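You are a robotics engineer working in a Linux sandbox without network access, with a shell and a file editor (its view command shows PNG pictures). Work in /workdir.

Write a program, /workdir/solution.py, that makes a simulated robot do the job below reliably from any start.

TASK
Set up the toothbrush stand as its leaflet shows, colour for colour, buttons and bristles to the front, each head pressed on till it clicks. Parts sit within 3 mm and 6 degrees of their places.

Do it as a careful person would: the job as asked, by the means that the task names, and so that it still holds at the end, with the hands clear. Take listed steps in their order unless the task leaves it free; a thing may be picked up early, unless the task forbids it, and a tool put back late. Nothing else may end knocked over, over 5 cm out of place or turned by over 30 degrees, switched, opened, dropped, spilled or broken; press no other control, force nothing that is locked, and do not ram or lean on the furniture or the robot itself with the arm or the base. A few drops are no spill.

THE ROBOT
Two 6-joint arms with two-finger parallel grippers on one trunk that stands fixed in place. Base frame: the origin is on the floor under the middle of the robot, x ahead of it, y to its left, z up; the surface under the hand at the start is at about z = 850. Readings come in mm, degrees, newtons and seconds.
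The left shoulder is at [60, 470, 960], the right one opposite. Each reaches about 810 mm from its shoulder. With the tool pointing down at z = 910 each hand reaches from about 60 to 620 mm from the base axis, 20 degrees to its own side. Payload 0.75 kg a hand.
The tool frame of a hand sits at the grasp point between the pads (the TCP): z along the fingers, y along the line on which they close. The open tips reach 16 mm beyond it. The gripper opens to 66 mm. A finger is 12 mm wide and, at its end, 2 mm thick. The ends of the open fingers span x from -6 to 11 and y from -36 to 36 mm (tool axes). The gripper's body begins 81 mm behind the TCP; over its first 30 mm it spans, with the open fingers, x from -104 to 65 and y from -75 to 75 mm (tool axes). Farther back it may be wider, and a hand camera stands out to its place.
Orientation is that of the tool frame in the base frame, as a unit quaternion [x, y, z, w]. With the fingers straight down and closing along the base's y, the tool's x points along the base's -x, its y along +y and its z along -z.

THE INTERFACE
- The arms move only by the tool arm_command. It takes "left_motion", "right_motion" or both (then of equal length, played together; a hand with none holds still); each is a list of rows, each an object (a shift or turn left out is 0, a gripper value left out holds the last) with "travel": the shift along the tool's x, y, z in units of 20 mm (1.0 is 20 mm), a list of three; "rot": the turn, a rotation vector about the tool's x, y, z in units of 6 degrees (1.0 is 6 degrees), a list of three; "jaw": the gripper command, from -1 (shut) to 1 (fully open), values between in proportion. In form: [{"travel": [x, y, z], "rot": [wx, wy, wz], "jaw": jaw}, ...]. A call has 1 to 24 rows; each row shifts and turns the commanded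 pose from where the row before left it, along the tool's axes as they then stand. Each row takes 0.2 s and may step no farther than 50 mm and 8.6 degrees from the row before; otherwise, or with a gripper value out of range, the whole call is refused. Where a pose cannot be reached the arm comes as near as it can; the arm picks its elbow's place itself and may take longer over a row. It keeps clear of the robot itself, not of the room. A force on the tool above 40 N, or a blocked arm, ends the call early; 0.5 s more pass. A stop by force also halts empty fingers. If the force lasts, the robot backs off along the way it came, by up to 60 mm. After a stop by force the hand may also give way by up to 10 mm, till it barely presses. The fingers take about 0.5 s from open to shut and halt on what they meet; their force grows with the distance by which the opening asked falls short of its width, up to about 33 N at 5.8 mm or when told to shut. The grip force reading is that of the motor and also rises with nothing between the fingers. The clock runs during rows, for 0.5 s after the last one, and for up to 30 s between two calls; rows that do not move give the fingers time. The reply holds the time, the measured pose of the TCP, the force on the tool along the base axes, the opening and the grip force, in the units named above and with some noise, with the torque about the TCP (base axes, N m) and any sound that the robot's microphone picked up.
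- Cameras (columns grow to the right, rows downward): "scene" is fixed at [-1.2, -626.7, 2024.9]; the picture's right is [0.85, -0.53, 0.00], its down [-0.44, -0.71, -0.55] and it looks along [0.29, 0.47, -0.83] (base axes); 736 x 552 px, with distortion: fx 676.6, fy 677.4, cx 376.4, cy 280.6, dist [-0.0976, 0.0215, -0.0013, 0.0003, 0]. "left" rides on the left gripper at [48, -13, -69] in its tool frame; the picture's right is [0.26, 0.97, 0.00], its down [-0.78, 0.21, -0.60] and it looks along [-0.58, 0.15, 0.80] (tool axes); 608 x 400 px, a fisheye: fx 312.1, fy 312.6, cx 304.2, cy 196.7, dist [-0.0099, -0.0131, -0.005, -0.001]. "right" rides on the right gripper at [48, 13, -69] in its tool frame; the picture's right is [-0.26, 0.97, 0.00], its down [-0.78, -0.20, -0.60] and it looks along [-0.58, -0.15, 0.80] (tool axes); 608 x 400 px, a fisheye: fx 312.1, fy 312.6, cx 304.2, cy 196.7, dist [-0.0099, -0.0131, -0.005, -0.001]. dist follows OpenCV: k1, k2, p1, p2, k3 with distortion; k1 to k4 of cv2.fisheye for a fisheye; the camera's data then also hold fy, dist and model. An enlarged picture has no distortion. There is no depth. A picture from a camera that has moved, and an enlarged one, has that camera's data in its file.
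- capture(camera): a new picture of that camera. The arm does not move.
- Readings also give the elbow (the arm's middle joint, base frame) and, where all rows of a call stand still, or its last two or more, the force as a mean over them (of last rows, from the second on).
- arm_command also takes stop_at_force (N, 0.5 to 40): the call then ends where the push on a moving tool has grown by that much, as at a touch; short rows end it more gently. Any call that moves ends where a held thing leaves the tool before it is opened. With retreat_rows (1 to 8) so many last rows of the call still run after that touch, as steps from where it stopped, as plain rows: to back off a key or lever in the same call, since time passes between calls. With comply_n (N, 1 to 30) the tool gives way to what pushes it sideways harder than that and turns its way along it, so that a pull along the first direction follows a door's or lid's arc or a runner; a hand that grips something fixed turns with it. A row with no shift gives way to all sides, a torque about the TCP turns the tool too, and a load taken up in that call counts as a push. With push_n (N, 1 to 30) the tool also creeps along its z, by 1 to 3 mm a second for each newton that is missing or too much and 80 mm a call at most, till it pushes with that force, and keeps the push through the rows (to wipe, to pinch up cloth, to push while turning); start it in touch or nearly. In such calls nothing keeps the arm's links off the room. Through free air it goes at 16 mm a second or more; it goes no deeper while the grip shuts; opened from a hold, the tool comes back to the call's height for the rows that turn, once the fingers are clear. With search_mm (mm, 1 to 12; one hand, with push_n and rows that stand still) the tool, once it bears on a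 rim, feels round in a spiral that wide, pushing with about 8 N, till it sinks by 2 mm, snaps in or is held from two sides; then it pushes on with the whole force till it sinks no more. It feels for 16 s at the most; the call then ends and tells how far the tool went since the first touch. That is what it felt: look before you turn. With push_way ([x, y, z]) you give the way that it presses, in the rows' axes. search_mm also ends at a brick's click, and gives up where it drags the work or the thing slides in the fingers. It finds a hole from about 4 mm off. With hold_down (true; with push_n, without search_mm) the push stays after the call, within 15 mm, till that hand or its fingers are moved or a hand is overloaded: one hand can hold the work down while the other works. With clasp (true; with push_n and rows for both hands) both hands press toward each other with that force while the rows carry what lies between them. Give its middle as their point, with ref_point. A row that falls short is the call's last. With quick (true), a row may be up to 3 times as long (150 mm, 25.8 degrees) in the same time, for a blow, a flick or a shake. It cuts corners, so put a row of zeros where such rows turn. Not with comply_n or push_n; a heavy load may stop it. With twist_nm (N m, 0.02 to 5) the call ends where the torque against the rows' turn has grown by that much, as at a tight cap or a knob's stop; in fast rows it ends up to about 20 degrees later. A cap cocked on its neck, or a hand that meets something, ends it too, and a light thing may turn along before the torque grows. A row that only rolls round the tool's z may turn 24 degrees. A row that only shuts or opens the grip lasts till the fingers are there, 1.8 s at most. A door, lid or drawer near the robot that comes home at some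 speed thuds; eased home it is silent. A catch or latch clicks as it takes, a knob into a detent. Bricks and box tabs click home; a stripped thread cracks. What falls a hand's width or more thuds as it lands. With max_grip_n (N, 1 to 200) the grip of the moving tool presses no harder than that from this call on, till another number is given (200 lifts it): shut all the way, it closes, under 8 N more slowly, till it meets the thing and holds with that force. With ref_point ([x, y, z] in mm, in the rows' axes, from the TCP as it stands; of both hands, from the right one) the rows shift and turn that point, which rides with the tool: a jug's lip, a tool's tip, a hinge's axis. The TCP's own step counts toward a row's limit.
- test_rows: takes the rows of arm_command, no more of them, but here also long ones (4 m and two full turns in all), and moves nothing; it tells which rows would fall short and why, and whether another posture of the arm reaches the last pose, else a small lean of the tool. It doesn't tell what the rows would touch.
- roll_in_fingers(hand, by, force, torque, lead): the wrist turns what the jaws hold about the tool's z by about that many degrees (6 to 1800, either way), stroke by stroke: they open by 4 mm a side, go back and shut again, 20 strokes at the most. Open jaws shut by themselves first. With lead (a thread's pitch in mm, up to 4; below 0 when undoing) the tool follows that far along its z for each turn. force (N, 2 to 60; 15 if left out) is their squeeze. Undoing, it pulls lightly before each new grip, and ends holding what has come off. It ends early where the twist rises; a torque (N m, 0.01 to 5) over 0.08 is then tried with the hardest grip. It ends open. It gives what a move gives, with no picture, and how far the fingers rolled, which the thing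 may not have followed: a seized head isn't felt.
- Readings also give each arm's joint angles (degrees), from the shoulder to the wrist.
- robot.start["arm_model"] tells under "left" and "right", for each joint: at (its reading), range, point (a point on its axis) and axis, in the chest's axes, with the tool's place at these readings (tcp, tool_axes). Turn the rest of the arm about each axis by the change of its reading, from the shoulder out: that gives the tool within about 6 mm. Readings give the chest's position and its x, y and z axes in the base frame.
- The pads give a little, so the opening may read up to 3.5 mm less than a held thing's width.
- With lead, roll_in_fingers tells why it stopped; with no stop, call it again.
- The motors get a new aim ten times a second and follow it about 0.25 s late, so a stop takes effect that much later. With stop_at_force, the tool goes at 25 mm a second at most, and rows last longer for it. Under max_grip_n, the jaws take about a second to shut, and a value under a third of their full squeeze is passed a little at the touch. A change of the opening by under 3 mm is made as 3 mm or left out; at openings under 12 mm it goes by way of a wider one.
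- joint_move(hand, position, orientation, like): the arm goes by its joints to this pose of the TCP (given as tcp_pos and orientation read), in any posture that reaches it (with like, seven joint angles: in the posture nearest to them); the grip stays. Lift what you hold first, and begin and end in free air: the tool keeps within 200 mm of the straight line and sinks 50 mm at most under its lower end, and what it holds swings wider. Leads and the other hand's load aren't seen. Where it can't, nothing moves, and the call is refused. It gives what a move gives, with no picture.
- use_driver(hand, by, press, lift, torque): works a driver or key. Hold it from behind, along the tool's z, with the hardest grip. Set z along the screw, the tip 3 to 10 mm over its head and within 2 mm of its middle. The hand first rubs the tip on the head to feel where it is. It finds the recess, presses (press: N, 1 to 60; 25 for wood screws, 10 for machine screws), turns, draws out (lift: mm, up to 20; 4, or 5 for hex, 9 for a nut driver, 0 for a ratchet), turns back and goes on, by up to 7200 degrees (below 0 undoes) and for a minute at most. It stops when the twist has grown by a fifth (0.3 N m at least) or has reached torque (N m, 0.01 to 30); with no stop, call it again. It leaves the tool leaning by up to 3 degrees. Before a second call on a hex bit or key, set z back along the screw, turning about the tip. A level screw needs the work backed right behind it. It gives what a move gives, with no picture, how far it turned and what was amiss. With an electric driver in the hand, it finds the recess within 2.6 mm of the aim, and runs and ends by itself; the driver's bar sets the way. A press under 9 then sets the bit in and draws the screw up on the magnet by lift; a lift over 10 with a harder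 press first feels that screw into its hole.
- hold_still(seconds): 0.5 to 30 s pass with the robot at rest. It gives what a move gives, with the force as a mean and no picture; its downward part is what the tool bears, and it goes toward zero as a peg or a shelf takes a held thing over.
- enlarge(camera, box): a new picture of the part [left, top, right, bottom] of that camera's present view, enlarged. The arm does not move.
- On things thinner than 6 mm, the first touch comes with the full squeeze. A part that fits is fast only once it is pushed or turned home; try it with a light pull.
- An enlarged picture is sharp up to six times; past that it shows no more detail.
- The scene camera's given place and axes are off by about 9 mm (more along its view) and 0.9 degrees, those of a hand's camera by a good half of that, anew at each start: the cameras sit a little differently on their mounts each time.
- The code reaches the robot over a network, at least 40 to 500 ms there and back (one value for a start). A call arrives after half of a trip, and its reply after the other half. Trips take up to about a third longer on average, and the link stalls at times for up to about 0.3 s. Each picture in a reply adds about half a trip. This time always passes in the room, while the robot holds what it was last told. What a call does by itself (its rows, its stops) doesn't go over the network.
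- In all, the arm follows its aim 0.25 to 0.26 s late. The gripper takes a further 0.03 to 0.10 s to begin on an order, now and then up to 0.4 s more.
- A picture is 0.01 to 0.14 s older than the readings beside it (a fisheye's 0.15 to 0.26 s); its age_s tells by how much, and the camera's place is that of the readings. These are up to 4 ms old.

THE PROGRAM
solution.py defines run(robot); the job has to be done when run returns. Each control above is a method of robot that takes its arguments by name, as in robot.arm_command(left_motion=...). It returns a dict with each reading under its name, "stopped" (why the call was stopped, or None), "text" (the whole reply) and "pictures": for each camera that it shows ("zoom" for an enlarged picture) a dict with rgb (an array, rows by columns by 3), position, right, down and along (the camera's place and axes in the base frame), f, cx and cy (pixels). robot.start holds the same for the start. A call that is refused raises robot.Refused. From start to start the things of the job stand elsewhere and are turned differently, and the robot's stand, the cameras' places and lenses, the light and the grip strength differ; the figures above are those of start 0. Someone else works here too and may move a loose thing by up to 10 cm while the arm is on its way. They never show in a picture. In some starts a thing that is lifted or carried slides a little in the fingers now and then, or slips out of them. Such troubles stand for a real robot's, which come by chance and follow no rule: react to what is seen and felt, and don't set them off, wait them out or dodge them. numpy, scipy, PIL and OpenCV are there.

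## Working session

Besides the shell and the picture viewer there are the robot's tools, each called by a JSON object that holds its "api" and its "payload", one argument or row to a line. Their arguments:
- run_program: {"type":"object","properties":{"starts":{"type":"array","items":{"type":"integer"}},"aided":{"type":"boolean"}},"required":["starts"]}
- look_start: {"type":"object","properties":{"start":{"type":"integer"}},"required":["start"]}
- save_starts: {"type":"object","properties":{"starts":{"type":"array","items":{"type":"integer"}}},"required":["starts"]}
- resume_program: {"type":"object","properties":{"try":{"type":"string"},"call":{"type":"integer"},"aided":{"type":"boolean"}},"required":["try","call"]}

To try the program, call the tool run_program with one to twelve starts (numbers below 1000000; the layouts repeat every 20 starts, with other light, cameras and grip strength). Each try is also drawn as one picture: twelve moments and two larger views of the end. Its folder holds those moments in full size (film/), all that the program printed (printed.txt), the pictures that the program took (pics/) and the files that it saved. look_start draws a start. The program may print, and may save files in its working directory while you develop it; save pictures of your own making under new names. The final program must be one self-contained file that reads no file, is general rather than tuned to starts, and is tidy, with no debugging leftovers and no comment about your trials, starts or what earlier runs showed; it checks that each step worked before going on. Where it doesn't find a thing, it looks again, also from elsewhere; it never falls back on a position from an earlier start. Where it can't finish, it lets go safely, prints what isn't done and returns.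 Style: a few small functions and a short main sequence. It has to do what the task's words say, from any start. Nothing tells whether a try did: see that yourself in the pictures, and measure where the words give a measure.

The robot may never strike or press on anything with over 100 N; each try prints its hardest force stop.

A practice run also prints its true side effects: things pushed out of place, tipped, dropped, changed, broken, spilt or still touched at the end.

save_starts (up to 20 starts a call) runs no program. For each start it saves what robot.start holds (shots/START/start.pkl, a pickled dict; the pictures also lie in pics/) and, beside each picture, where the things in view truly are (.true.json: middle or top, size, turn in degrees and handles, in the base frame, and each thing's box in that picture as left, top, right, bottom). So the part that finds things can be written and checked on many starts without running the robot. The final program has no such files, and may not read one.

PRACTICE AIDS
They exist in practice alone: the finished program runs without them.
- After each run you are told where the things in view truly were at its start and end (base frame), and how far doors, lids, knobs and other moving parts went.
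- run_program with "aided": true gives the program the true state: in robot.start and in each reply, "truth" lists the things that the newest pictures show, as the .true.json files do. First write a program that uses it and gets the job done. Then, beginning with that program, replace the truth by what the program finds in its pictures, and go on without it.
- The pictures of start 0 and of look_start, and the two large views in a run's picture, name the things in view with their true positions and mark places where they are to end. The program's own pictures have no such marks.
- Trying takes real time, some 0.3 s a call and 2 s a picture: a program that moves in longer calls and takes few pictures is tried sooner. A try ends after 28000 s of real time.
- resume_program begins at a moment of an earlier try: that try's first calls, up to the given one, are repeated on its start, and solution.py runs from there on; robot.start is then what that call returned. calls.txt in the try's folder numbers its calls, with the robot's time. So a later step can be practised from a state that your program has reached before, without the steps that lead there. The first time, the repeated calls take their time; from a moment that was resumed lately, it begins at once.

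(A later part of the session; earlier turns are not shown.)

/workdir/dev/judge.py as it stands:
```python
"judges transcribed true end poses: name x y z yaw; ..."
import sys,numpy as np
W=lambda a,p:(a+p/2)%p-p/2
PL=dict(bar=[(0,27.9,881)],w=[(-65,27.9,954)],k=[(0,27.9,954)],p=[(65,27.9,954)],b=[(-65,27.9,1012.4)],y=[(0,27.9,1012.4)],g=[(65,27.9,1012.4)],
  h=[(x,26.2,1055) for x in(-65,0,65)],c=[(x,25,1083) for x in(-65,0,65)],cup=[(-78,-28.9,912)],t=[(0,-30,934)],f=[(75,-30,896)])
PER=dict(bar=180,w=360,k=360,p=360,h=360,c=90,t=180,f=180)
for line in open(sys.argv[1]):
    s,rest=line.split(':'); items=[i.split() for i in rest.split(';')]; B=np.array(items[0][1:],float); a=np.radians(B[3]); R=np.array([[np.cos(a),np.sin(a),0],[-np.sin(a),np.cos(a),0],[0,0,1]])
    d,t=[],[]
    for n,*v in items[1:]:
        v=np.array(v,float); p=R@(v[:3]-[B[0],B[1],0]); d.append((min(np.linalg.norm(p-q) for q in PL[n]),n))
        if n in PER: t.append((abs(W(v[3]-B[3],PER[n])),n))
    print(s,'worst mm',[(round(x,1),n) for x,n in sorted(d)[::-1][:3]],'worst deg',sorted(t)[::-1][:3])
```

{"api": "run_program", "payload": {
  "starts": [201,206,200,203,208,210,212,213,214,215,217,219],
  "aided": false
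}}

```text
start 201: the program ran to its end; ended at 2164 s after 1523 calls; force stops 0; side effects: none; picture: runs/055_start201/film.png
truly, at the start (base frame, mm): toothbrush stand base middle [393.0, -8.0, 869.0], turned 17.0 degrees; brush holder bar middle [316.0, 264.0, 864.0], turned -92.0 degrees; white toothbrush handle middle [389.0, 252.0, 937.0], turned -67.0 degrees; blue ring middle [463.0, 181.0, 865.0], turned -92.0 degrees; bristle cover middle [359.0, -325.0, 867.0], turned -98.0 degrees; black toothbrush handle middle [387.0, 184.0, 937.0], turned -122.0 degrees; yellow ring middle [468.0, 317.0, 865.0], turned -92.0 degrees; bristle cover middle [338.0, -386.0, 867.0], turned 114.0 degrees; pink toothbrush handle middle [392.0, 320.0, 937.0], turned -82.0 degrees; green ring middle [465.0, 249.0, 865.0], turned -92.0 degrees; bristle cover middle [467.0, -428.0, 867.0], turned 16.0 degrees; rinse cup middle [460.0, -237.0, 895.0], turned -92.0 degrees; mint toothpaste tube middle [407.0, -395.0, 917.0], turned 133.0 degrees; purple floss box middle [299.0, -427.0, 879.0], turned -175.0 degrees; sonic brush head middle [305.0, -224.0, 893.0], turned -112.0 degrees; sonic brush head middle [303.0, -285.0, 893.0], turned -77.0 degrees
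truly, at the end (base frame, mm): toothbrush stand base middle [315.0, -19.0, 869.0], turned -97.0 degrees; brush holder bar middle [343.0, -23.0, 881.0], turned -97.0 degrees; white toothbrush handle middle [351.0, 42.0, 954.0], turned -97.0 degrees; blue ring middle [351.0, 42.0, 1012.0], turned -122.0 degrees; bristle cover middle [340.0, -22.0, 1083.0], turned -6.0 degrees; black toothbrush handle middle [343.0, -22.0, 954.0], turned -95.0 degrees; yellow ring middle [343.0, -22.0, 1012.0], turned -43.0 degrees; bristle cover middle [333.0, -85.0, 1083.0], turned -98.0 degrees; pink toothbrush handle middle [335.0, -87.0, 954.0], turned -98.0 degrees; green ring middle [335.0, -87.0, 1012.0], turned -106.0 degrees; bristle cover middle [349.0, 43.0, 1083.0], turned -7.0 degrees; rinse cup middle [297.0, 62.0, 912.0], turned -79.0 degrees; mint toothpaste tube middle [286.0, -16.0, 934.0], turned 84.0 degrees; purple floss box middle [277.0, -89.0, 896.0], turned 82.0 degrees; sonic brush head middle [350.0, 42.0, 1055.0], turned -97.0 degrees; sonic brush head middle [342.0, -22.0, 1055.0], turned -96.0 degrees
The stand is set up.

start 206: the program ran to its end; ended at 2092 s after 1461 calls; force stops 0; side effects: none; picture: runs/055_start206/film.png
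truly, at the start (base frame, mm): toothbrush stand base middle [446.0, 58.0, 869.0], turned -180.0 degrees; brush holder bar middle [369.0, 292.0, 864.0], turned -88.0 degrees; white toothbrush handle middle [443.0, 285.0, 937.0], turned -63.0 degrees; blue ring middle [522.0, 220.0, 865.0], turned -88.0 degrees; bristle cover middle [537.0, -354.0, 867.0], turned -105.0 degrees; black toothbrush handle middle [446.0, 217.0, 937.0], turned -118.0 degrees; yellow ring middle [516.0, 356.0, 865.0], turned -88.0 degrees; bristle cover middle [413.0, -226.0, 867.0], turned 27.0 degrees; pink toothbrush handle middle [440.0, 353.0, 937.0], turned -78.0 degrees; green ring middle [519.0, 288.0, 865.0], turned -88.0 degrees; bristle cover middle [439.0, -397.0, 867.0], turned -17.0 degrees; rinse cup middle [502.0, -217.0, 895.0], turned -85.0 degrees; mint toothpaste tube middle [510.0, -302.0, 917.0], turned -85.0 degrees; purple floss box middle [483.0, -363.0, 879.0], turned -49.0 degrees; sonic brush head middle [346.0, -224.0, 893.0], turned -105.0 degrees; sonic brush head middle [352.0, -284.0, 893.0], turned -70.0 degrees
truly, at the end (base frame, mm): toothbrush stand base middle [371.0, -21.0, 869.0], turned -91.0 degrees; brush holder bar middle [399.0, -21.0, 881.0], turned -91.0 degrees; white toothbrush handle middle [400.0, 44.0, 954.0], turned -91.0 degrees; blue ring middle [400.0, 44.0, 1012.0], turned -116.0 degrees; bristle cover middle [396.0, -84.0, 1083.0], turned 179.0 degrees; black toothbrush handle middle [399.0, -20.0, 954.0], turned -91.0 degrees; yellow ring middle [398.0, -20.0, 1012.0], turned 15.0 degrees; bristle cover middle [396.0, -19.0, 1083.0], turned 88.0 degrees; pink toothbrush handle middle [398.0, -85.0, 954.0], turned -92.0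 degrees; green ring middle [398.0, -85.0, 1012.0], turned -8.0 degrees; bristle cover middle [398.0, 43.0, 1083.0], turned -1.0 degrees; rinse cup middle [343.0, 58.0, 912.0], turned -75.0 degrees; mint toothpaste tube middle [341.0, -21.0, 934.0], turned 89.0 degrees; purple floss box middle [341.0, -95.0, 896.0], turned 89.0 degrees; sonic brush head middle [396.0, -85.0, 1055.0], turned -91.0 degrees; sonic brush head middle [397.0, -20.0, 1055.0], turned -92.0 degrees
The stand is set up.

start 200: the program ran to its end; ended at 2138 s after 1397 calls; force stops 0; side effects: none; picture: runs/055_start200/film.png
truly, at the start (base frame, mm): toothbrush stand base middle [383.0, 60.0, 869.0], turned 175.0 degrees; brush holder bar middle [320.0, 288.0, 864.0], turned -94.0 degrees; white toothbrush handle middle [393.0, 273.0, 937.0], turned -69.0 degrees; blue ring middle [464.0, 200.0, 865.0], turned -94.0 degrees; bristle cover middle [368.0, -314.0, 867.0], turned 140.0 degrees; black toothbrush handle middle [388.0, 205.0, 937.0], turned -124.0 degrees; yellow ring middle [474.0, 335.0, 865.0], turned -94.0 degrees; bristle cover middle [307.0, -368.0, 867.0], turned 18.0 degrees; pink toothbrush handle middle [398.0, 341.0, 937.0], turned -84.0 degrees; green ring middle [469.0, 268.0, 865.0], turned -94.0 degrees; bristle cover middle [359.0, -383.0, 867.0], turned 116.0 degrees; rinse cup middle [387.0, -232.0, 895.0], turned 12.0 degrees; mint toothpaste tube middle [460.0, -281.0, 917.0], turned -84.0 degrees; purple floss box middle [493.0, -336.0, 879.0], turned 89.0 degrees; sonic brush head middle [296.0, -203.0, 893.0], turned -104.0 degrees; sonic brush head middle [302.0, -264.0, 893.0], turned -69.0 degrees
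truly, at the end (base frame, mm): toothbrush stand base middle [318.0, -8.0, 869.0], turned -87.0 degrees; brush holder bar middle [347.0, -5.0, 881.0], turned -87.0 degrees; white toothbrush handle middle [343.0, 59.0, 954.0], turned -87.0 degrees; blue ring middle [343.0, 59.0, 1012.0], turned 179.0 degrees; bristle cover middle [347.0, -70.0, 1083.0], turned -176.0 degrees; black toothbrush handle middle [347.0, -6.0, 954.0], turned -86.0 degrees; yellow ring middle [347.0, -5.0, 1012.0], turned -41.0 degrees; bristle cover middle [344.0, -4.0, 1083.0], turned 5.0 degrees; pink toothbrush handle middle [350.0, -70.0, 954.0], turned -86.0 degrees; green ring middle [350.0, -70.0, 1012.0], turned -79.0 degrees; bristle cover middle [340.0, 60.0, 1083.0], turned 95.0 degrees; rinse cup middle [285.0, 69.0, 912.0], turned 45.0 degrees; mint toothpaste tube middle [288.0, -10.0, 934.0], turned -87.0 degrees; purple floss box middle [293.0, -83.0, 896.0], turned 94.0 degrees; sonic brush head middle [342.0, 59.0, 1055.0], turned -87.0 degrees; sonic brush head middle [348.0, -70.0, 1055.0], turned -86.0 degrees
The stand is set up.

start 203: the program ran to its end; ended at 2272 s after 1413 calls; force stops 0; side effects: none; picture: runs/055_start203/film.png
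truly, at the start (base frame, mm): toothbrush stand base middle [438.0, -42.0, 869.0], turned 163.0 degrees; brush holder bar middle [360.0, 235.0, 864.0], turned -92.0 degrees; white toothbrush handle middle [434.0, 223.0, 937.0], turned -67.0 degrees; blue ring middle [508.0, 153.0, 865.0], turned -92.0 degrees; bristle cover middle [438.0, -272.0, 867.0], turned -90.0 degrees; black toothbrush handle middle [432.0, 155.0, 937.0], turned -122.0 degrees; yellow ring middle [512.0, 289.0, 865.0], turned -92.0 degrees; bristle cover middle [411.0, -341.0, 867.0], turned 35.0 degrees; pink toothbrush handle middle [436.0, 291.0, 937.0], turned -82.0 degrees; green ring middle [510.0, 221.0, 865.0], turned -92.0 degrees; bristle cover middle [353.0, -452.0, 867.0], turned 140.0 degrees; rinse cup middle [515.0, -288.0, 895.0], turned -49.0 degrees; mint toothpaste tube middle [522.0, -365.0, 917.0], turned -90.0 degrees; purple floss box middle [446.0, -461.0, 879.0], turned -76.0 degrees; sonic brush head middle [366.0, -271.0, 893.0], turned -110.0 degrees; sonic brush head middle [366.0, -332.0, 893.0], turned -75.0 degrees
truly, at the end (base frame, mm): toothbrush stand base middle [358.0, -37.0, 869.0], turned -87.0 degrees; brush holder bar middle [386.0, -36.0, 881.0], turned -87.0 degrees; white toothbrush handle middle [383.0, 29.0, 954.0], turned -87.0 degrees; blue ring middle [383.0, 29.0, 1012.0], turned -100.0 degrees; bristle cover middle [386.0, -100.0, 1083.0], turned -87.0 degrees; black toothbrush handle middle [386.0, -35.0, 954.0], turned -88.0 degrees; yellow ring middle [386.0, -35.0, 1012.0], turned -42.0 degrees; bristle cover middle [383.0, -35.0, 1083.0], turned -177.0 degrees; pink toothbrush handle middle [389.0, -101.0, 954.0], turned -85.0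 degrees; green ring middle [389.0, -100.0, 1012.0], turned -86.0 degrees; bristle cover middle [380.0, 31.0, 1083.0], turned -88.0 degrees; rinse cup middle [325.0, 39.0, 912.0], turned -18.0 degrees; mint toothpaste tube middle [327.0, -39.0, 934.0], turned -85.0 degrees; purple floss box middle [331.0, -113.0, 896.0], turned -87.0 degrees; sonic brush head middle [381.0, 29.0, 1055.0], turned -88.0 degrees; sonic brush head middle [388.0, -101.0, 1055.0], turned -87.0 degrees
The stand is set up.

start 208: the program ran to its end; ended at 2157 s after 1696 calls; force stops 0; side effects: none; picture: runs/055_start208/film.png
truly, at the start (base frame, mm): toothbrush stand base middle [456.0, -4.0, 869.0], turned 15.0 degrees; brush holder bar middle [367.0, 306.0, 864.0], turned -89.0 degrees; white toothbrush handle middle [441.0, 297.0, 937.0], turned -64.0 degrees; blue ring middle [519.0, 230.0, 865.0], turned -89.0 degrees; bristle cover middle [431.0, -213.0, 867.0], turned -69.0 degrees; black toothbrush handle middle [443.0, 229.0, 937.0], turned -119.0 degrees; yellow ring middle [516.0, 366.0, 865.0], turned -89.0 degrees; bristle cover middle [409.0, -257.0, 867.0], turned -177.0 degrees; pink toothbrush handle middle [440.0, 365.0, 937.0], turned -79.0 degrees; green ring middle [517.0, 298.0, 865.0], turned -89.0 degrees; bristle cover middle [458.0, -307.0, 867.0], turned 120.0 degrees; rinse cup middle [535.0, -152.0, 895.0], turned 171.0 degrees; mint toothpaste tube middle [519.0, -254.0, 917.0], turned -86.0 degrees; purple floss box middle [539.0, -315.0, 879.0], turned 4.0 degrees; sonic brush head middle [358.0, -171.0, 893.0], turned -106.0 degrees; sonic brush head middle [362.0, -232.0, 893.0], turned -71.0 degrees
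truly, at the end (base frame, mm): toothbrush stand base middle [370.0, 24.0, 869.0], turned -89.0 degrees; brush holder bar middle [398.0, 24.0, 881.0], turned -89.0 degrees; white toothbrush handle middle [397.0, 89.0, 954.0], turned -92.0 degrees; blue ring middle [397.0, 89.0, 1012.0], turned 154.0 degrees; bristle cover middle [394.0, 89.0, 1083.0], turned 179.0 degrees; black toothbrush handle middle [398.0, 25.0, 954.0], turned -90.0 degrees; yellow ring middle [398.0, 24.0, 1012.0], turned 31.0 degrees; bristle cover middle [395.0, 25.0, 1083.0], turned -88.0 degrees; pink toothbrush handle middle [399.0, -41.0, 954.0], turned -89.0 degrees; green ring middle [400.0, -41.0, 1012.0], turned -96.0 degrees; bristle cover middle [396.0, -41.0, 1083.0], turned -89.0 degrees; rinse cup middle [339.0, 101.0, 912.0], turned -178.0 degrees; mint toothpaste tube middle [340.0, 23.0, 934.0], turned -89.0 degrees; purple floss box middle [340.0, -51.0, 896.0], turned -89.0 degrees; sonic brush head middle [395.0, 89.0, 1055.0], turned -91.0 degrees; sonic brush head middle [397.0, -41.0, 1055.0], turned -90.0 degrees
The stand is set up.

start 210: the program ran to its end; ended at 2700 s after 1670 calls; force stops 0; side effects: none; picture: runs/055_start210/film.png
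truly, at the start (base frame, mm): toothbrush stand base middle [523.0, 18.0, 869.0], turned 92.0 degrees; brush holder bar middle [381.0, 32.0, 859.0], turned 72.0 degrees; white toothbrush handle middle [442.0, 270.0, 937.0], turned -65.0 degrees; blue ring middle [518.0, 202.0, 865.0], turned -90.0 degrees; bristle cover middle [462.0, -247.0, 867.0], turned 178.0 degrees; black toothbrush handle middle [442.0, 202.0, 937.0], turned -120.0 degrees; yellow ring middle [518.0, 338.0, 865.0], turned -90.0 degrees; bristle cover middle [408.0, -292.0, 867.0], turned 164.0 degrees; pink toothbrush handle middle [442.0, 338.0, 937.0], turned -80.0 degrees; green ring middle [518.0, 270.0, 865.0], turned -90.0 degrees; bristle cover middle [354.0, -413.0, 867.0], turned 71.0 degrees; rinse cup middle [523.0, -244.0, 895.0], turned -99.0 degrees; mint toothpaste tube middle [472.0, -332.0, 917.0], turned -14.0 degrees; purple floss box middle [416.0, -331.0, 879.0], turned 167.0 degrees; sonic brush head middle [371.0, -211.0, 893.0], turned -119.0 degrees; sonic brush head middle [361.0, -271.0, 893.0], turned -84.0 degrees
truly, at the end (base frame, mm): toothbrush stand base middle [364.0, -18.0, 869.0], turned -84.0 degrees; brush holder bar middle [392.0, -16.0, 881.0], turned 96.0 degrees; white toothbrush handle middle [385.0, 49.0, 954.0], turned -83.0 degrees; blue ring middle [385.0, 49.0, 1012.0], turned -126.0 degrees; bristle cover middle [389.0, -16.0, 1083.0], turned -173.0 degrees; black toothbrush handle middle [393.0, -15.0, 954.0], turned -84.0 degrees; yellow ring middle [392.0, -15.0, 1012.0], turned -36.0 degrees; bristle cover middle [397.0, -80.0, 1083.0], turned -84.0 degrees; pink toothbrush handle middle [400.0, -79.0, 954.0], turned -84.0 degrees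; green ring middle [400.0, -79.0, 1012.0], turned -62.0 degrees; bristle cover middle [383.0, 49.0, 1083.0], turned -173.0 degrees; rinse cup middle [327.0, 57.0, 912.0], turned -70.0 degrees; mint toothpaste tube middle [334.0, -21.0, 934.0], turned -83.0 degrees; purple floss box middle [343.0, -97.0, 896.0], turned -84.0 degrees; sonic brush head middle [384.0, 49.0, 1055.0], turned -83.0 degrees; sonic brush head middle [398.0, -80.0, 1055.0], turned -84.0 degrees
The stand is set up.

start 212: the program ran to its end; ended at 1802 s after 1394 calls; force stops 0; side effects: none; picture: runs/055_start212/film.png
truly, at the start (base frame, mm): toothbrush stand base middle [390.0, 86.0, 869.0], turned 10.0 degrees; brush holder bar middle [314.0, 315.0, 864.0], turned 92.0 degrees; white toothbrush handle middle [394.0, 330.0, 937.0], turned -62.0 degrees; blue ring middle [474.0, 266.0, 865.0], turned -87.0 degrees; bristle cover middle [409.0, -179.0, 867.0], turned 21.0 degrees; black toothbrush handle middle [398.0, 262.0, 937.0], turned -117.0 degrees; yellow ring middle [467.0, 402.0, 865.0], turned -87.0 degrees; bristle cover middle [356.0, -152.0, 867.0], turned -97.0 degrees; pink toothbrush handle middle [391.0, 398.0, 937.0], turned -77.0 degrees; green ring middle [470.0, 334.0, 865.0], turned -87.0 degrees; bristle cover middle [345.0, -373.0, 867.0], turned 28.0 degrees; rinse cup middle [472.0, -180.0, 895.0], turned -90.0 degrees; mint toothpaste tube middle [506.0, -254.0, 917.0], turned 130.0 degrees; purple floss box middle [436.0, -343.0, 879.0], turned 106.0 degrees; sonic brush head middle [316.0, -171.0, 893.0], turned -110.0 degrees; sonic brush head middle [316.0, -232.0, 893.0], turned -75.0 degrees
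truly, at the end (base frame, mm): toothbrush stand base middle [309.0, 27.0, 869.0], turned -84.0 degrees; brush holder bar middle [336.0, 30.0, 881.0], turned 96.0 degrees; white toothbrush handle middle [330.0, 95.0, 954.0], turned -83.0 degrees; blue ring middle [329.0, 95.0, 1012.0], turned -170.0 degrees; bristle cover middle [340.0, -34.0, 1083.0], turned 95.0 degrees; black toothbrush handle middle [336.0, 31.0, 954.0], turned -85.0 degrees; yellow ring middle [336.0, 31.0, 1012.0], turned -33.0 degrees; bristle cover middle [327.0, 95.0, 1083.0], turned 5.0 degrees; pink toothbrush handle middle [343.0, -34.0, 954.0], turned -85.0 degrees; green ring middle [343.0, -34.0, 1012.0], turned -72.0 degrees; bristle cover middle [334.0, 31.0, 1083.0], turned 6.0 degrees; rinse cup middle [271.0, 101.0, 912.0], turned -83.0 degrees; mint toothpaste tube middle [280.0, 24.0, 934.0], turned 96.0 degrees; purple floss box middle [286.0, -51.0, 896.0], turned -84.0 degrees; sonic brush head middle [328.0, 95.0, 1055.0], turned -84.0 degrees; sonic brush head middle [341.0, -34.0, 1055.0], turned -85.0 degrees
The stand is set up.

start 213: the program ran to its end; ended at 1710 s after 1280 calls; force stops 0; side effects: none; picture: runs/055_start213/film.png
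truly, at the start (base frame, mm): toothbrush stand base middle [429.0, -37.0, 869.0], turned -27.0 degrees; brush holder bar middle [364.0, 283.0, 864.0], turned -92.0 degrees; white toothbrush handle middle [437.0, 270.0, 937.0], turned -67.0 degrees; blue ring middle [510.0, 199.0, 865.0], turned -92.0 degrees; bristle cover middle [477.0, -227.0, 867.0], turned -97.0 degrees; black toothbrush handle middle [434.0, 202.0, 937.0], turned -122.0 degrees; yellow ring middle [516.0, 335.0, 865.0], turned -92.0 degrees; bristle cover middle [477.0, -290.0, 867.0], turned 134.0 degrees; pink toothbrush handle middle [440.0, 338.0, 937.0], turned -82.0 degrees; green ring middle [513.0, 267.0, 865.0], turned -92.0 degrees; bristle cover middle [458.0, -395.0, 867.0], turned -98.0 degrees; rinse cup middle [550.0, -250.0, 895.0], turned 174.0 degrees; mint toothpaste tube middle [527.0, -388.0, 917.0], turned -38.0 degrees; purple floss box middle [422.0, -340.0, 879.0], turned -21.0 degrees; sonic brush head middle [373.0, -222.0, 893.0], turned -113.0 degrees; sonic brush head middle [370.0, -283.0, 893.0], turned -78.0 degrees
truly, at the end (base frame, mm): toothbrush stand base middle [367.0, -15.0, 869.0], turned -91.0 degrees; brush holder bar middle [395.0, -16.0, 881.0], turned -91.0 degrees; white toothbrush handle middle [397.0, 49.0, 954.0], turned -92.0 degrees; blue ring middle [397.0, 49.0, 1012.0], turned -118.0 degrees; bristle cover middle [394.0, 50.0, 1083.0], turned 0.0 degrees; black toothbrush handle middle [396.0, -15.0, 954.0], turned -89.0 degrees; yellow ring middle [395.0, -15.0, 1012.0], turned -4.0 degrees; bristle cover middle [485.0, -266.0, 867.0], turned -68.0 degrees; pink toothbrush handle middle [387.0, -63.0, 972.0], turned -84.0 degrees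; green ring middle [387.0, -64.0, 1030.0], turned -20.0 degrees; bristle cover middle [393.0, -15.0, 1083.0], turned -91.0 degrees; rinse cup middle [550.0, -250.0, 895.0], turned 174.0 degrees; mint toothpaste tube middle [527.0, -388.0, 917.0], turned -38.0 degrees; purple floss box middle [422.0, -340.0, 879.0], turned -21.0 degrees; sonic brush head middle [394.0, -15.0, 1055.0], turned -91.0 degrees; sonic brush head middle [386.0, -63.0, 1073.0], turned -89.0 degrees
Once more: the cover isn't in its place.
Held up: the cover is out of reach.
Held up: the cover is out of reach.
Held up: the cover is out of reach.
Not in place: cup, tube, floss, cover

start 214: the program ran to its end; ended at 2304 s after 1551 calls; force stops 0; side effects: none; picture: runs/055_start214/film.png
truly, at the start (base frame, mm): toothbrush stand base middle [437.0, -2.0, 869.0], turned 12.0 degrees; brush holder bar middle [361.0, 347.0, 864.0], turned -91.0 degrees; white toothbrush handle middle [435.0, 335.0, 937.0], turned -66.0 degrees; blue ring middle [509.0, 266.0, 865.0], turned -91.0 degrees; bristle cover middle [440.0, -159.0, 867.0], turned 19.0 degrees; black toothbrush handle middle [433.0, 267.0, 937.0], turned -121.0 degrees; yellow ring middle [512.0, 402.0, 865.0], turned -91.0 degrees; bristle cover middle [422.0, -222.0, 867.0], turned 84.0 degrees; pink toothbrush handle middle [436.0, 403.0, 937.0], turned -81.0 degrees; green ring middle [511.0, 334.0, 865.0], turned -91.0 degrees; bristle cover middle [528.0, -239.0, 867.0], turned -3.0 degrees; rinse cup middle [522.0, -187.0, 895.0], turned -93.0 degrees; mint toothpaste tube middle [439.0, -369.0, 917.0], turned 71.0 degrees; purple floss box middle [510.0, -330.0, 879.0], turned -50.0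 degrees; sonic brush head middle [367.0, -171.0, 893.0], turned -113.0 degrees; sonic brush head middle [364.0, -232.0, 893.0], turned -78.0 degrees
truly, at the end (base frame, mm): toothbrush stand base middle [359.0, 28.0, 869.0], turned -91.0 degrees; brush holder bar middle [387.0, 27.0, 881.0], turned -91.0 degrees; white toothbrush handle middle [389.0, 91.0, 954.0], turned -93.0 degrees; blue ring middle [388.0, 91.0, 1012.0], turned 164.0 degrees; bristle cover middle [383.0, -38.0, 1083.0], turned 90.0 degrees; black toothbrush handle middle [387.0, 27.0, 954.0], turned -93.0 degrees; yellow ring middle [386.0, 27.0, 1012.0], turned 99.0 degrees; bristle cover middle [384.0, 29.0, 1083.0], turned 177.0 degrees; pink toothbrush handle middle [386.0, -38.0, 954.0], turned -94.0 degrees; green ring middle [385.0, -38.0, 1012.0], turned -81.0 degrees; bristle cover middle [386.0, 91.0, 1084.0], turned -91.0 degrees; rinse cup middle [333.0, 106.0, 912.0], turned -65.0 degrees; mint toothpaste tube middle [329.0, 28.0, 934.0], turned 87.0 degrees; purple floss box middle [328.0, -47.0, 896.0], turned 88.0 degrees; sonic brush head middle [387.0, 92.0, 1055.0], turned -93.0 degrees; sonic brush head middle [384.0, -38.0, 1055.0], turned -91.0 degrees
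The stand is set up.

start 215: the program ran to its end; ended at 1900 s after 1300 calls; force stops 0; side effects: none; picture: runs/055_start215/film.png
truly, at the start (base frame, mm): toothbrush stand base middle [422.0, -93.0, 869.0], turned -59.0 degrees; brush holder bar middle [316.0, 196.0, 864.0], turned -93.0 degrees; white toothbrush handle middle [389.0, 183.0, 937.0], turned -68.0 degrees; blue ring middle [462.0, 111.0, 865.0], turned -93.0 degrees; bristle cover middle [403.0, -308.0, 867.0], turned 41.0 degrees; black toothbrush handle middle [386.0, 115.0, 937.0], turned -123.0 degrees; yellow ring middle [469.0, 247.0, 865.0], turned -93.0 degrees; bristle cover middle [357.0, -341.0, 867.0], turned 150.0 degrees; pink toothbrush handle middle [393.0, 251.0, 937.0], turned -83.0 degrees; green ring middle [465.0, 179.0, 865.0], turned -93.0 degrees; bristle cover middle [407.0, -376.0, 867.0], turned 85.0 degrees; rinse cup middle [472.0, -330.0, 895.0], turned -90.0 degrees; mint toothpaste tube middle [397.0, -510.0, 917.0], turned 140.0 degrees; purple floss box middle [488.0, -515.0, 879.0], turned 87.0 degrees; sonic brush head middle [316.0, -321.0, 893.0], turned -110.0 degrees; sonic brush head middle [316.0, -382.0, 893.0], turned -75.0 degrees
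truly, at the end (base frame, mm): toothbrush stand base middle [311.0, -85.0, 869.0], turned -94.0 degrees; brush holder bar middle [339.0, -87.0, 881.0], turned -94.0 degrees; white toothbrush handle middle [343.0, -22.0, 954.0], turned -93.0 degrees; blue ring middle [344.0, -22.0, 1012.0], turned 164.0 degrees; bristle cover middle [336.0, -87.0, 1083.0], turned 176.0 degrees; black toothbrush handle middle [339.0, -87.0, 954.0], turned -93.0 degrees; yellow ring middle [339.0, -86.0, 1012.0], turned -50.0 degrees; bristle cover middle [341.0, -22.0, 1083.0], turned -4.0 degrees; pink toothbrush handle middle [335.0, -152.0, 954.0], turned -91.0 degrees; green ring middle [335.0, -152.0, 1012.0], turned -16.0 degrees; bristle cover middle [332.0, -151.0, 1083.0], turned 176.0 degrees; rinse cup middle [287.0, -6.0, 912.0], turned -61.0 degrees; mint toothpaste tube middle [282.0, -83.0, 934.0], turned 88.0 degrees; purple floss box middle [275.0, -158.0, 896.0], turned -94.0 degrees; sonic brush head middle [342.0, -22.0, 1055.0], turned -94.0 degrees; sonic brush head middle [333.0, -151.0, 1055.0], turned -94.0 degrees
Once more: the cover has moved.
The stand is set up.

start 217: the program ran to its end; ended at 1976 s after 1530 calls; force stops 0; side effects: none; picture: runs/055_start217/film.png
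truly, at the start (base frame, mm): toothbrush stand base middle [425.0, -15.0, 869.0], turned 109.0 degrees; brush holder bar middle [361.0, 277.0, 864.0], turned -93.0 degrees; white toothbrush handle middle [434.0, 263.0, 937.0], turned -68.0 degrees; blue ring middle [506.0, 191.0, 865.0], turned -93.0 degrees; bristle cover middle [444.0, -212.0, 867.0], turned -92.0 degrees; black toothbrush handle middle [431.0, 195.0, 937.0], turned -123.0 degrees; yellow ring middle [514.0, 327.0, 865.0], turned -93.0 degrees; bristle cover middle [408.0, -336.0, 867.0], turned 45.0 degrees; pink toothbrush handle middle [438.0, 331.0, 937.0], turned -83.0 degrees; green ring middle [510.0, 259.0, 865.0], turned -93.0 degrees; bristle cover middle [606.0, -327.0, 860.0], turned 178.0 degrees; rinse cup middle [507.0, -233.0, 895.0], turned -42.0 degrees; mint toothpaste tube middle [455.0, -397.0, 917.0], turned -17.0 degrees; purple floss box middle [528.0, -388.0, 879.0], turned 61.0 degrees; sonic brush head middle [372.0, -209.0, 893.0], turned -112.0 degrees; sonic brush head middle [370.0, -270.0, 893.0], turned -77.0 degrees
truly, at the end (base frame, mm): toothbrush stand base middle [361.0, -12.0, 869.0], turned -97.0 degrees; brush holder bar middle [389.0, -16.0, 881.0], turned -97.0 degrees; white toothbrush handle middle [396.0, 49.0, 954.0], turned -100.0 degrees; blue ring middle [396.0, 49.0, 1012.0], turned 157.0 degrees; bristle cover middle [386.0, -14.0, 1083.0], turned -8.0 degrees; black toothbrush handle middle [389.0, -15.0, 954.0], turned -98.0 degrees; yellow ring middle [389.0, -15.0, 1012.0], turned 18.0 degrees; bristle cover middle [393.0, 50.0, 1083.0], turned 172.0 degrees; pink toothbrush handle middle [381.0, -81.0, 954.0], turned -95.0 degrees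; green ring middle [381.0, -81.0, 1012.0], turned -17.0 degrees; bristle cover middle [378.0, -80.0, 1083.0], turned -95.0 degrees; rinse cup middle [342.0, 68.0, 912.0], turned -18.0 degrees; mint toothpaste tube middle [332.0, -9.0, 934.0], turned 83.0 degrees; purple floss box middle [322.0, -84.0, 896.0], turned 83.0 degrees; sonic brush head middle [394.0, 49.0, 1055.0], turned -98.0 degrees; sonic brush head middle [379.0, -81.0, 1055.0], turned -96.0 degrees
The stand is set up.

start 219: the program ran to its end; ended at 2653 s after 1680 calls; force stops 0; side effects: none; picture: runs/055_start219/film.png
truly, at the start (base frame, mm): toothbrush stand base middle [443.0, 54.0, 869.0], turned 81.0 degrees; brush holder bar middle [361.0, 336.0, 864.0], turned -89.0 degrees; white toothbrush handle middle [435.0, 328.0, 937.0], turned -64.0 degrees; blue ring middle [513.0, 262.0, 865.0], turned -89.0 degrees; bristle cover middle [406.0, -243.0, 867.0], turned 88.0 degrees; black toothbrush handle middle [437.0, 260.0, 937.0], turned -119.0 degrees; yellow ring middle [510.0, 398.0, 865.0], turned -89.0 degrees; bristle cover middle [495.0, -359.0, 867.0], turned 81.0 degrees; pink toothbrush handle middle [434.0, 396.0, 937.0], turned -79.0 degrees; green ring middle [511.0, 330.0, 865.0], turned -89.0 degrees; bristle cover middle [378.0, -339.0, 867.0], turned 10.0 degrees; rinse cup middle [522.0, -180.0, 895.0], turned -90.0 degrees; mint toothpaste tube middle [438.0, -362.0, 917.0], turned -7.0 degrees; purple floss box middle [546.0, -352.0, 879.0], turned 25.0 degrees; sonic brush head middle [366.0, -171.0, 893.0], turned -110.0 degrees; sonic brush head middle [366.0, -232.0, 893.0], turned -75.0 degrees
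truly, at the end (base frame, mm): toothbrush stand base middle [345.0, 26.0, 869.0], turned -86.0 degrees; brush holder bar middle [374.0, 28.0, 881.0], turned -86.0 degrees; white toothbrush handle middle [369.0, 93.0, 954.0], turned -85.0 degrees; blue ring middle [369.0, 93.0, 1012.0], turned 140.0 degrees; bristle cover middle [366.0, 95.0, 1083.0], turned -176.0 degrees; black toothbrush handle middle [374.0, 28.0, 954.0], turned -87.0 degrees; yellow ring middle [373.0, 29.0, 1012.0], turned -51.0 degrees; bristle cover middle [375.0, -36.0, 1083.0], turned 3.0 degrees; pink toothbrush handle middle [378.0, -37.0, 954.0], turned -86.0 degrees; green ring middle [378.0, -37.0, 1012.0], turned -84.0 degrees; bristle cover middle [371.0, 28.0, 1083.0], turned -176.0 degrees; rinse cup middle [312.0, 102.0, 912.0], turned -75.0 degrees; mint toothpaste tube middle [316.0, 23.0, 934.0], turned 93.0 degrees; purple floss box middle [321.0, -52.0, 896.0], turned 94.0 degrees; sonic brush head middle [368.0, 93.0, 1055.0], turned -85.0 degrees; sonic brush head middle [372.0, 28.0, 1055.0], turned -86.0 degrees
The stand is set up.
```

```bash
cd /workdir; cat > tmp/end055.txt <<'E'
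201:B 315 -19 869 -97;bar 343 -23 881 -97;w 351 42 954 -97;b 351 42 1012 0;c 340 -22 1083 -6;k 343 -22 954 -95;y 343 -22 1012 0;c 333 -85 1083 -98;p 335 -87 954 -98;g 335 -87 1012 0;c 349 43 1083 -7;cup 297 62 912 0;t 286 -16 934 84;f 277 -89 896 82;h 350 42 1055 -97;h 342 -22 1055 -96
206:B 371 -21 869 -91;bar 399 -21 881 -91;w 400 44 954 -91;b 400 44 1012 0;c 396 -84 1083 179;k 399 -20 954 -91;y 398 -20 1012 0;c 396 -19 1083 88;p 398 -85 954 -92;g 398 -85 1012 0;c 398 43 1083 -1;cup 343 58 912 0;t 341 -21 934 89;f 341 -95 896 89;h 396 -85 1055 -91;h 397 -20 1055 -92
200:B 318 -8 869 -87;bar 347 -5 881 -87;w 343 59 954 -87;b 343 59 1012 0;c 347 -70 1083 -176;k 347 -6 954 -86;y 347 -5 1012 0;c 344 -4 1083 5;p 350 -70 954 -86;g 350 -70 1012 0;c 340 60 1083 95;cup 285 69 912 0;t 288 -10 934 -87;f 293 -83 896 94;h 342 59 1055 -87;h 348 -70 1055 -86
203:B 358 -37 869 -87;bar 386 -36 881 -87;w 383 29 954 -87;b 383 29 1012 0;c 386 -100 1083 -87;k 386 -35 954 -88;y 386 -35 1012 0;c 383 -35 1083 -177;p 389 -101 954 -85;g 389 -100 1012 0;c 380 31 1083 -88;cup 325 39 912 0;t 327 -39 934 -85;f 331 -113 896 -87;h 381 29 1055 -88;h 388 -101 1055 -87
208:B 370 24 869 -89;bar 398 24 881 -89;w 397 89 954 -92;b 397 89 1012 0;c 394 89 1083 179;k 398 25 954 -90;y 398 24 1012 0;c 395 25 1083 -88;p 399 -41 954 -89;g 400 -41 1012 0;c 396 -41 1083 -89;cup 339 101 912 0;t 340 23 934 -89;f 340 -51 896 -89;h 395 89 1055 -91;h 397 -41 1055 -90
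210:B 364 -18 869 -84;bar 392 -16 881 96;w 385 49 954 -83;b 385 49 1012 0;c 389 -16 1083 -173;k 393 -15 954 -84;y 392 -15 1012 0;c 397 -80 1083 -84;p 400 -79 954 -84;g 400 -79 1012 0;c 383 49 1083 -173;cup 327 57 912 0;t 334 -21 934 -83;f 343 -97 896 -84;h 384 49 1055 -83;h 398 -80 1055 -84
212:B 309 27 869 -84;bar 336 30 881 96;w 330 95 954 -83;b 329 95 1012 0;c 340 -34 1083 95;k 336 31 954 -85;y 336 31 1012 0;c 327 95 1083 5;p 343 -34 954 -85;g 343 -34 1012 0;c 334 31 1083 6;cup 271 101 912 0;t 280 24 934 96;f 286 -51 896 -84;h 328 95 1055 -84;h 341 -34 1055 -85
214:B 359 28 869 -91;bar 387 27 881 -91;w 389 91 954 -93;b 388 91 1012 0;c 383 -38 1083 90;k 387 27 954 -93;y 386 27 1012 0;c 384 29 1083 177;p 386 -38 954 -94;g 385 -38 1012 0;c 386 91 1084 -91;cup 333 106 912 0;t 329 28 934 87;f 328 -47 896 88;h 387 92 1055 -93;h 384 -38 1055 -91
215:B 311 -85 869 -94;bar 339 -87 881 -94;w 343 -22 954 -93;b 344 -22 1012 0;c 336 -87 1083 176;k 339 -87 954 -93;y 339 -86 1012 0;c 341 -22 1083 -4;p 335 -152 954 -91;g 335 -152 1012 0;c 332 -151 1083 176;cup 287 -6 912 0;t 282 -83 934 88;f 275 -158 896 -94;h 342 -22 1055 -94;h 333 -151 1055 -94
217:B 361 -12 869 -97;bar 389 -16 881 -97;w 396 49 954 -100;b 396 49 1012 0;c 386 -14 1083 -8;k 389 -15 954 -98;y 389 -15 1012 0;c 393 50 1083 172;p 381 -81 954 -95;g 381 -81 1012 0;c 378 -80 1083 -95;cup 342 68 912 0;t 332 -9 934 83;f 322 -84 896 83;h 394 49 1055 -98;h 379 -81 1055 -96
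219:B 345 26 869 -86;bar 374 28 881 -86;w 369 93 954 -85;b 369 93 1012 0;c 366 95 1083 -176;k 374 28 954 -87;y 373 29 1012 0;c 375 -36 1083 3;p 378 -37 954 -86;g 378 -37 1012 0;c 371 28 1083 -176;cup 312 102 912 0;t 316 23 934 93;f 321 -52 896 94;h 368 93 1055 -85;h 372 28 1055 -86
E
python dev/judge.py tmp/end055.txt | sed 's/np.float64//g'; ls runs/055_start213 runs/055_start213/film; ls runs/055_start213/pics | wc -l; ls runs/055_start213/pics | tail -5; grep -v "arm_command$\|capture$\|enlarge$\|test_rows$" runs/055_start213/calls.txt | head
```

```text
201 worst mm [((1.9), 'c'), ((1.4), 'c'), ((1.2), 'f')] worst deg [((2.0), 'k'), ((1.0), 't'), ((1.0), 'p')]
206 worst mm [((2.7), 'c'), ((2.4), 'c'), ((1.8), 'y')] worst deg [((1.0), 'p'), ((1.0), 'h'), ((1.0), 'c')]
200 worst mm [((2.9), 'c'), ((2.0), 'y'), ((1.9), 'bar')] worst deg [((2.0), 'c'), ((2.0), 'c'), ((1.0), 'p')]
203 worst mm [((1.8), 'c'), ((1.1), 't'), ((1.1), 'f')] worst deg [((2.0), 't'), ((2.0), 'p'), ((1.0), 'k')]
208 worst mm [((1.4), 'f'), ((1.2), 'g'), ((0.9), 'cup')] worst deg [((3.0), 'w'), ((2.0), 'h'), ((2.0), 'c')]
210 worst mm [((1.7), 'g'), ((1.6), 'p'), ((1.6), 'f')] worst deg [((1.0), 'w'), ((1.0), 't'), ((1.0), 'h')]
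212 worst mm [((1.4), 'c'), ((1.4), 'y'), ((1.3), 'k')] worst deg [((1.0), 'w'), ((1.0), 'p'), ((1.0), 'k')]
214 worst mm [((2.0), 'c'), ((1.8), 'w'), ((1.6), 'cup')] worst deg [((3.0), 'p'), ((2.0), 'w'), ((2.0), 't')]
215 worst mm [((1.0), 'y'), ((1.0), 'cup'), ((0.9), 't')] worst deg [((3.0), 'p'), ((2.0), 't'), ((1.0), 'w')]
217 worst mm [((1.3), 'h'), ((1.2), 'f'), ((1.2), 'g')] worst deg [((3.0), 'w'), ((2.0), 'p'), ((2.0), 'c')]
219 worst mm [((2.5), 'c'), ((1.4), 'h'), ((1.3), 't')] worst deg [((1.0), 'w'), ((1.0), 't'), ((1.0), 'k')]
runs/055_start213:
calls.txt
film
film.png
pics
printed.txt
solution.py

runs/055_start213/film:
00_0s.png
01_63s.png
02_105s.png
03_169s.png
04_263s.png
05_408s.png
06_568s.png
07_785s.png
08_973s.png
09_1200s.png
10_1403s.png
11_1710s.png
640
991_zoom.png
992_zoom.json
992_zoom.png
993_zoom.json
993_zoom.png
```

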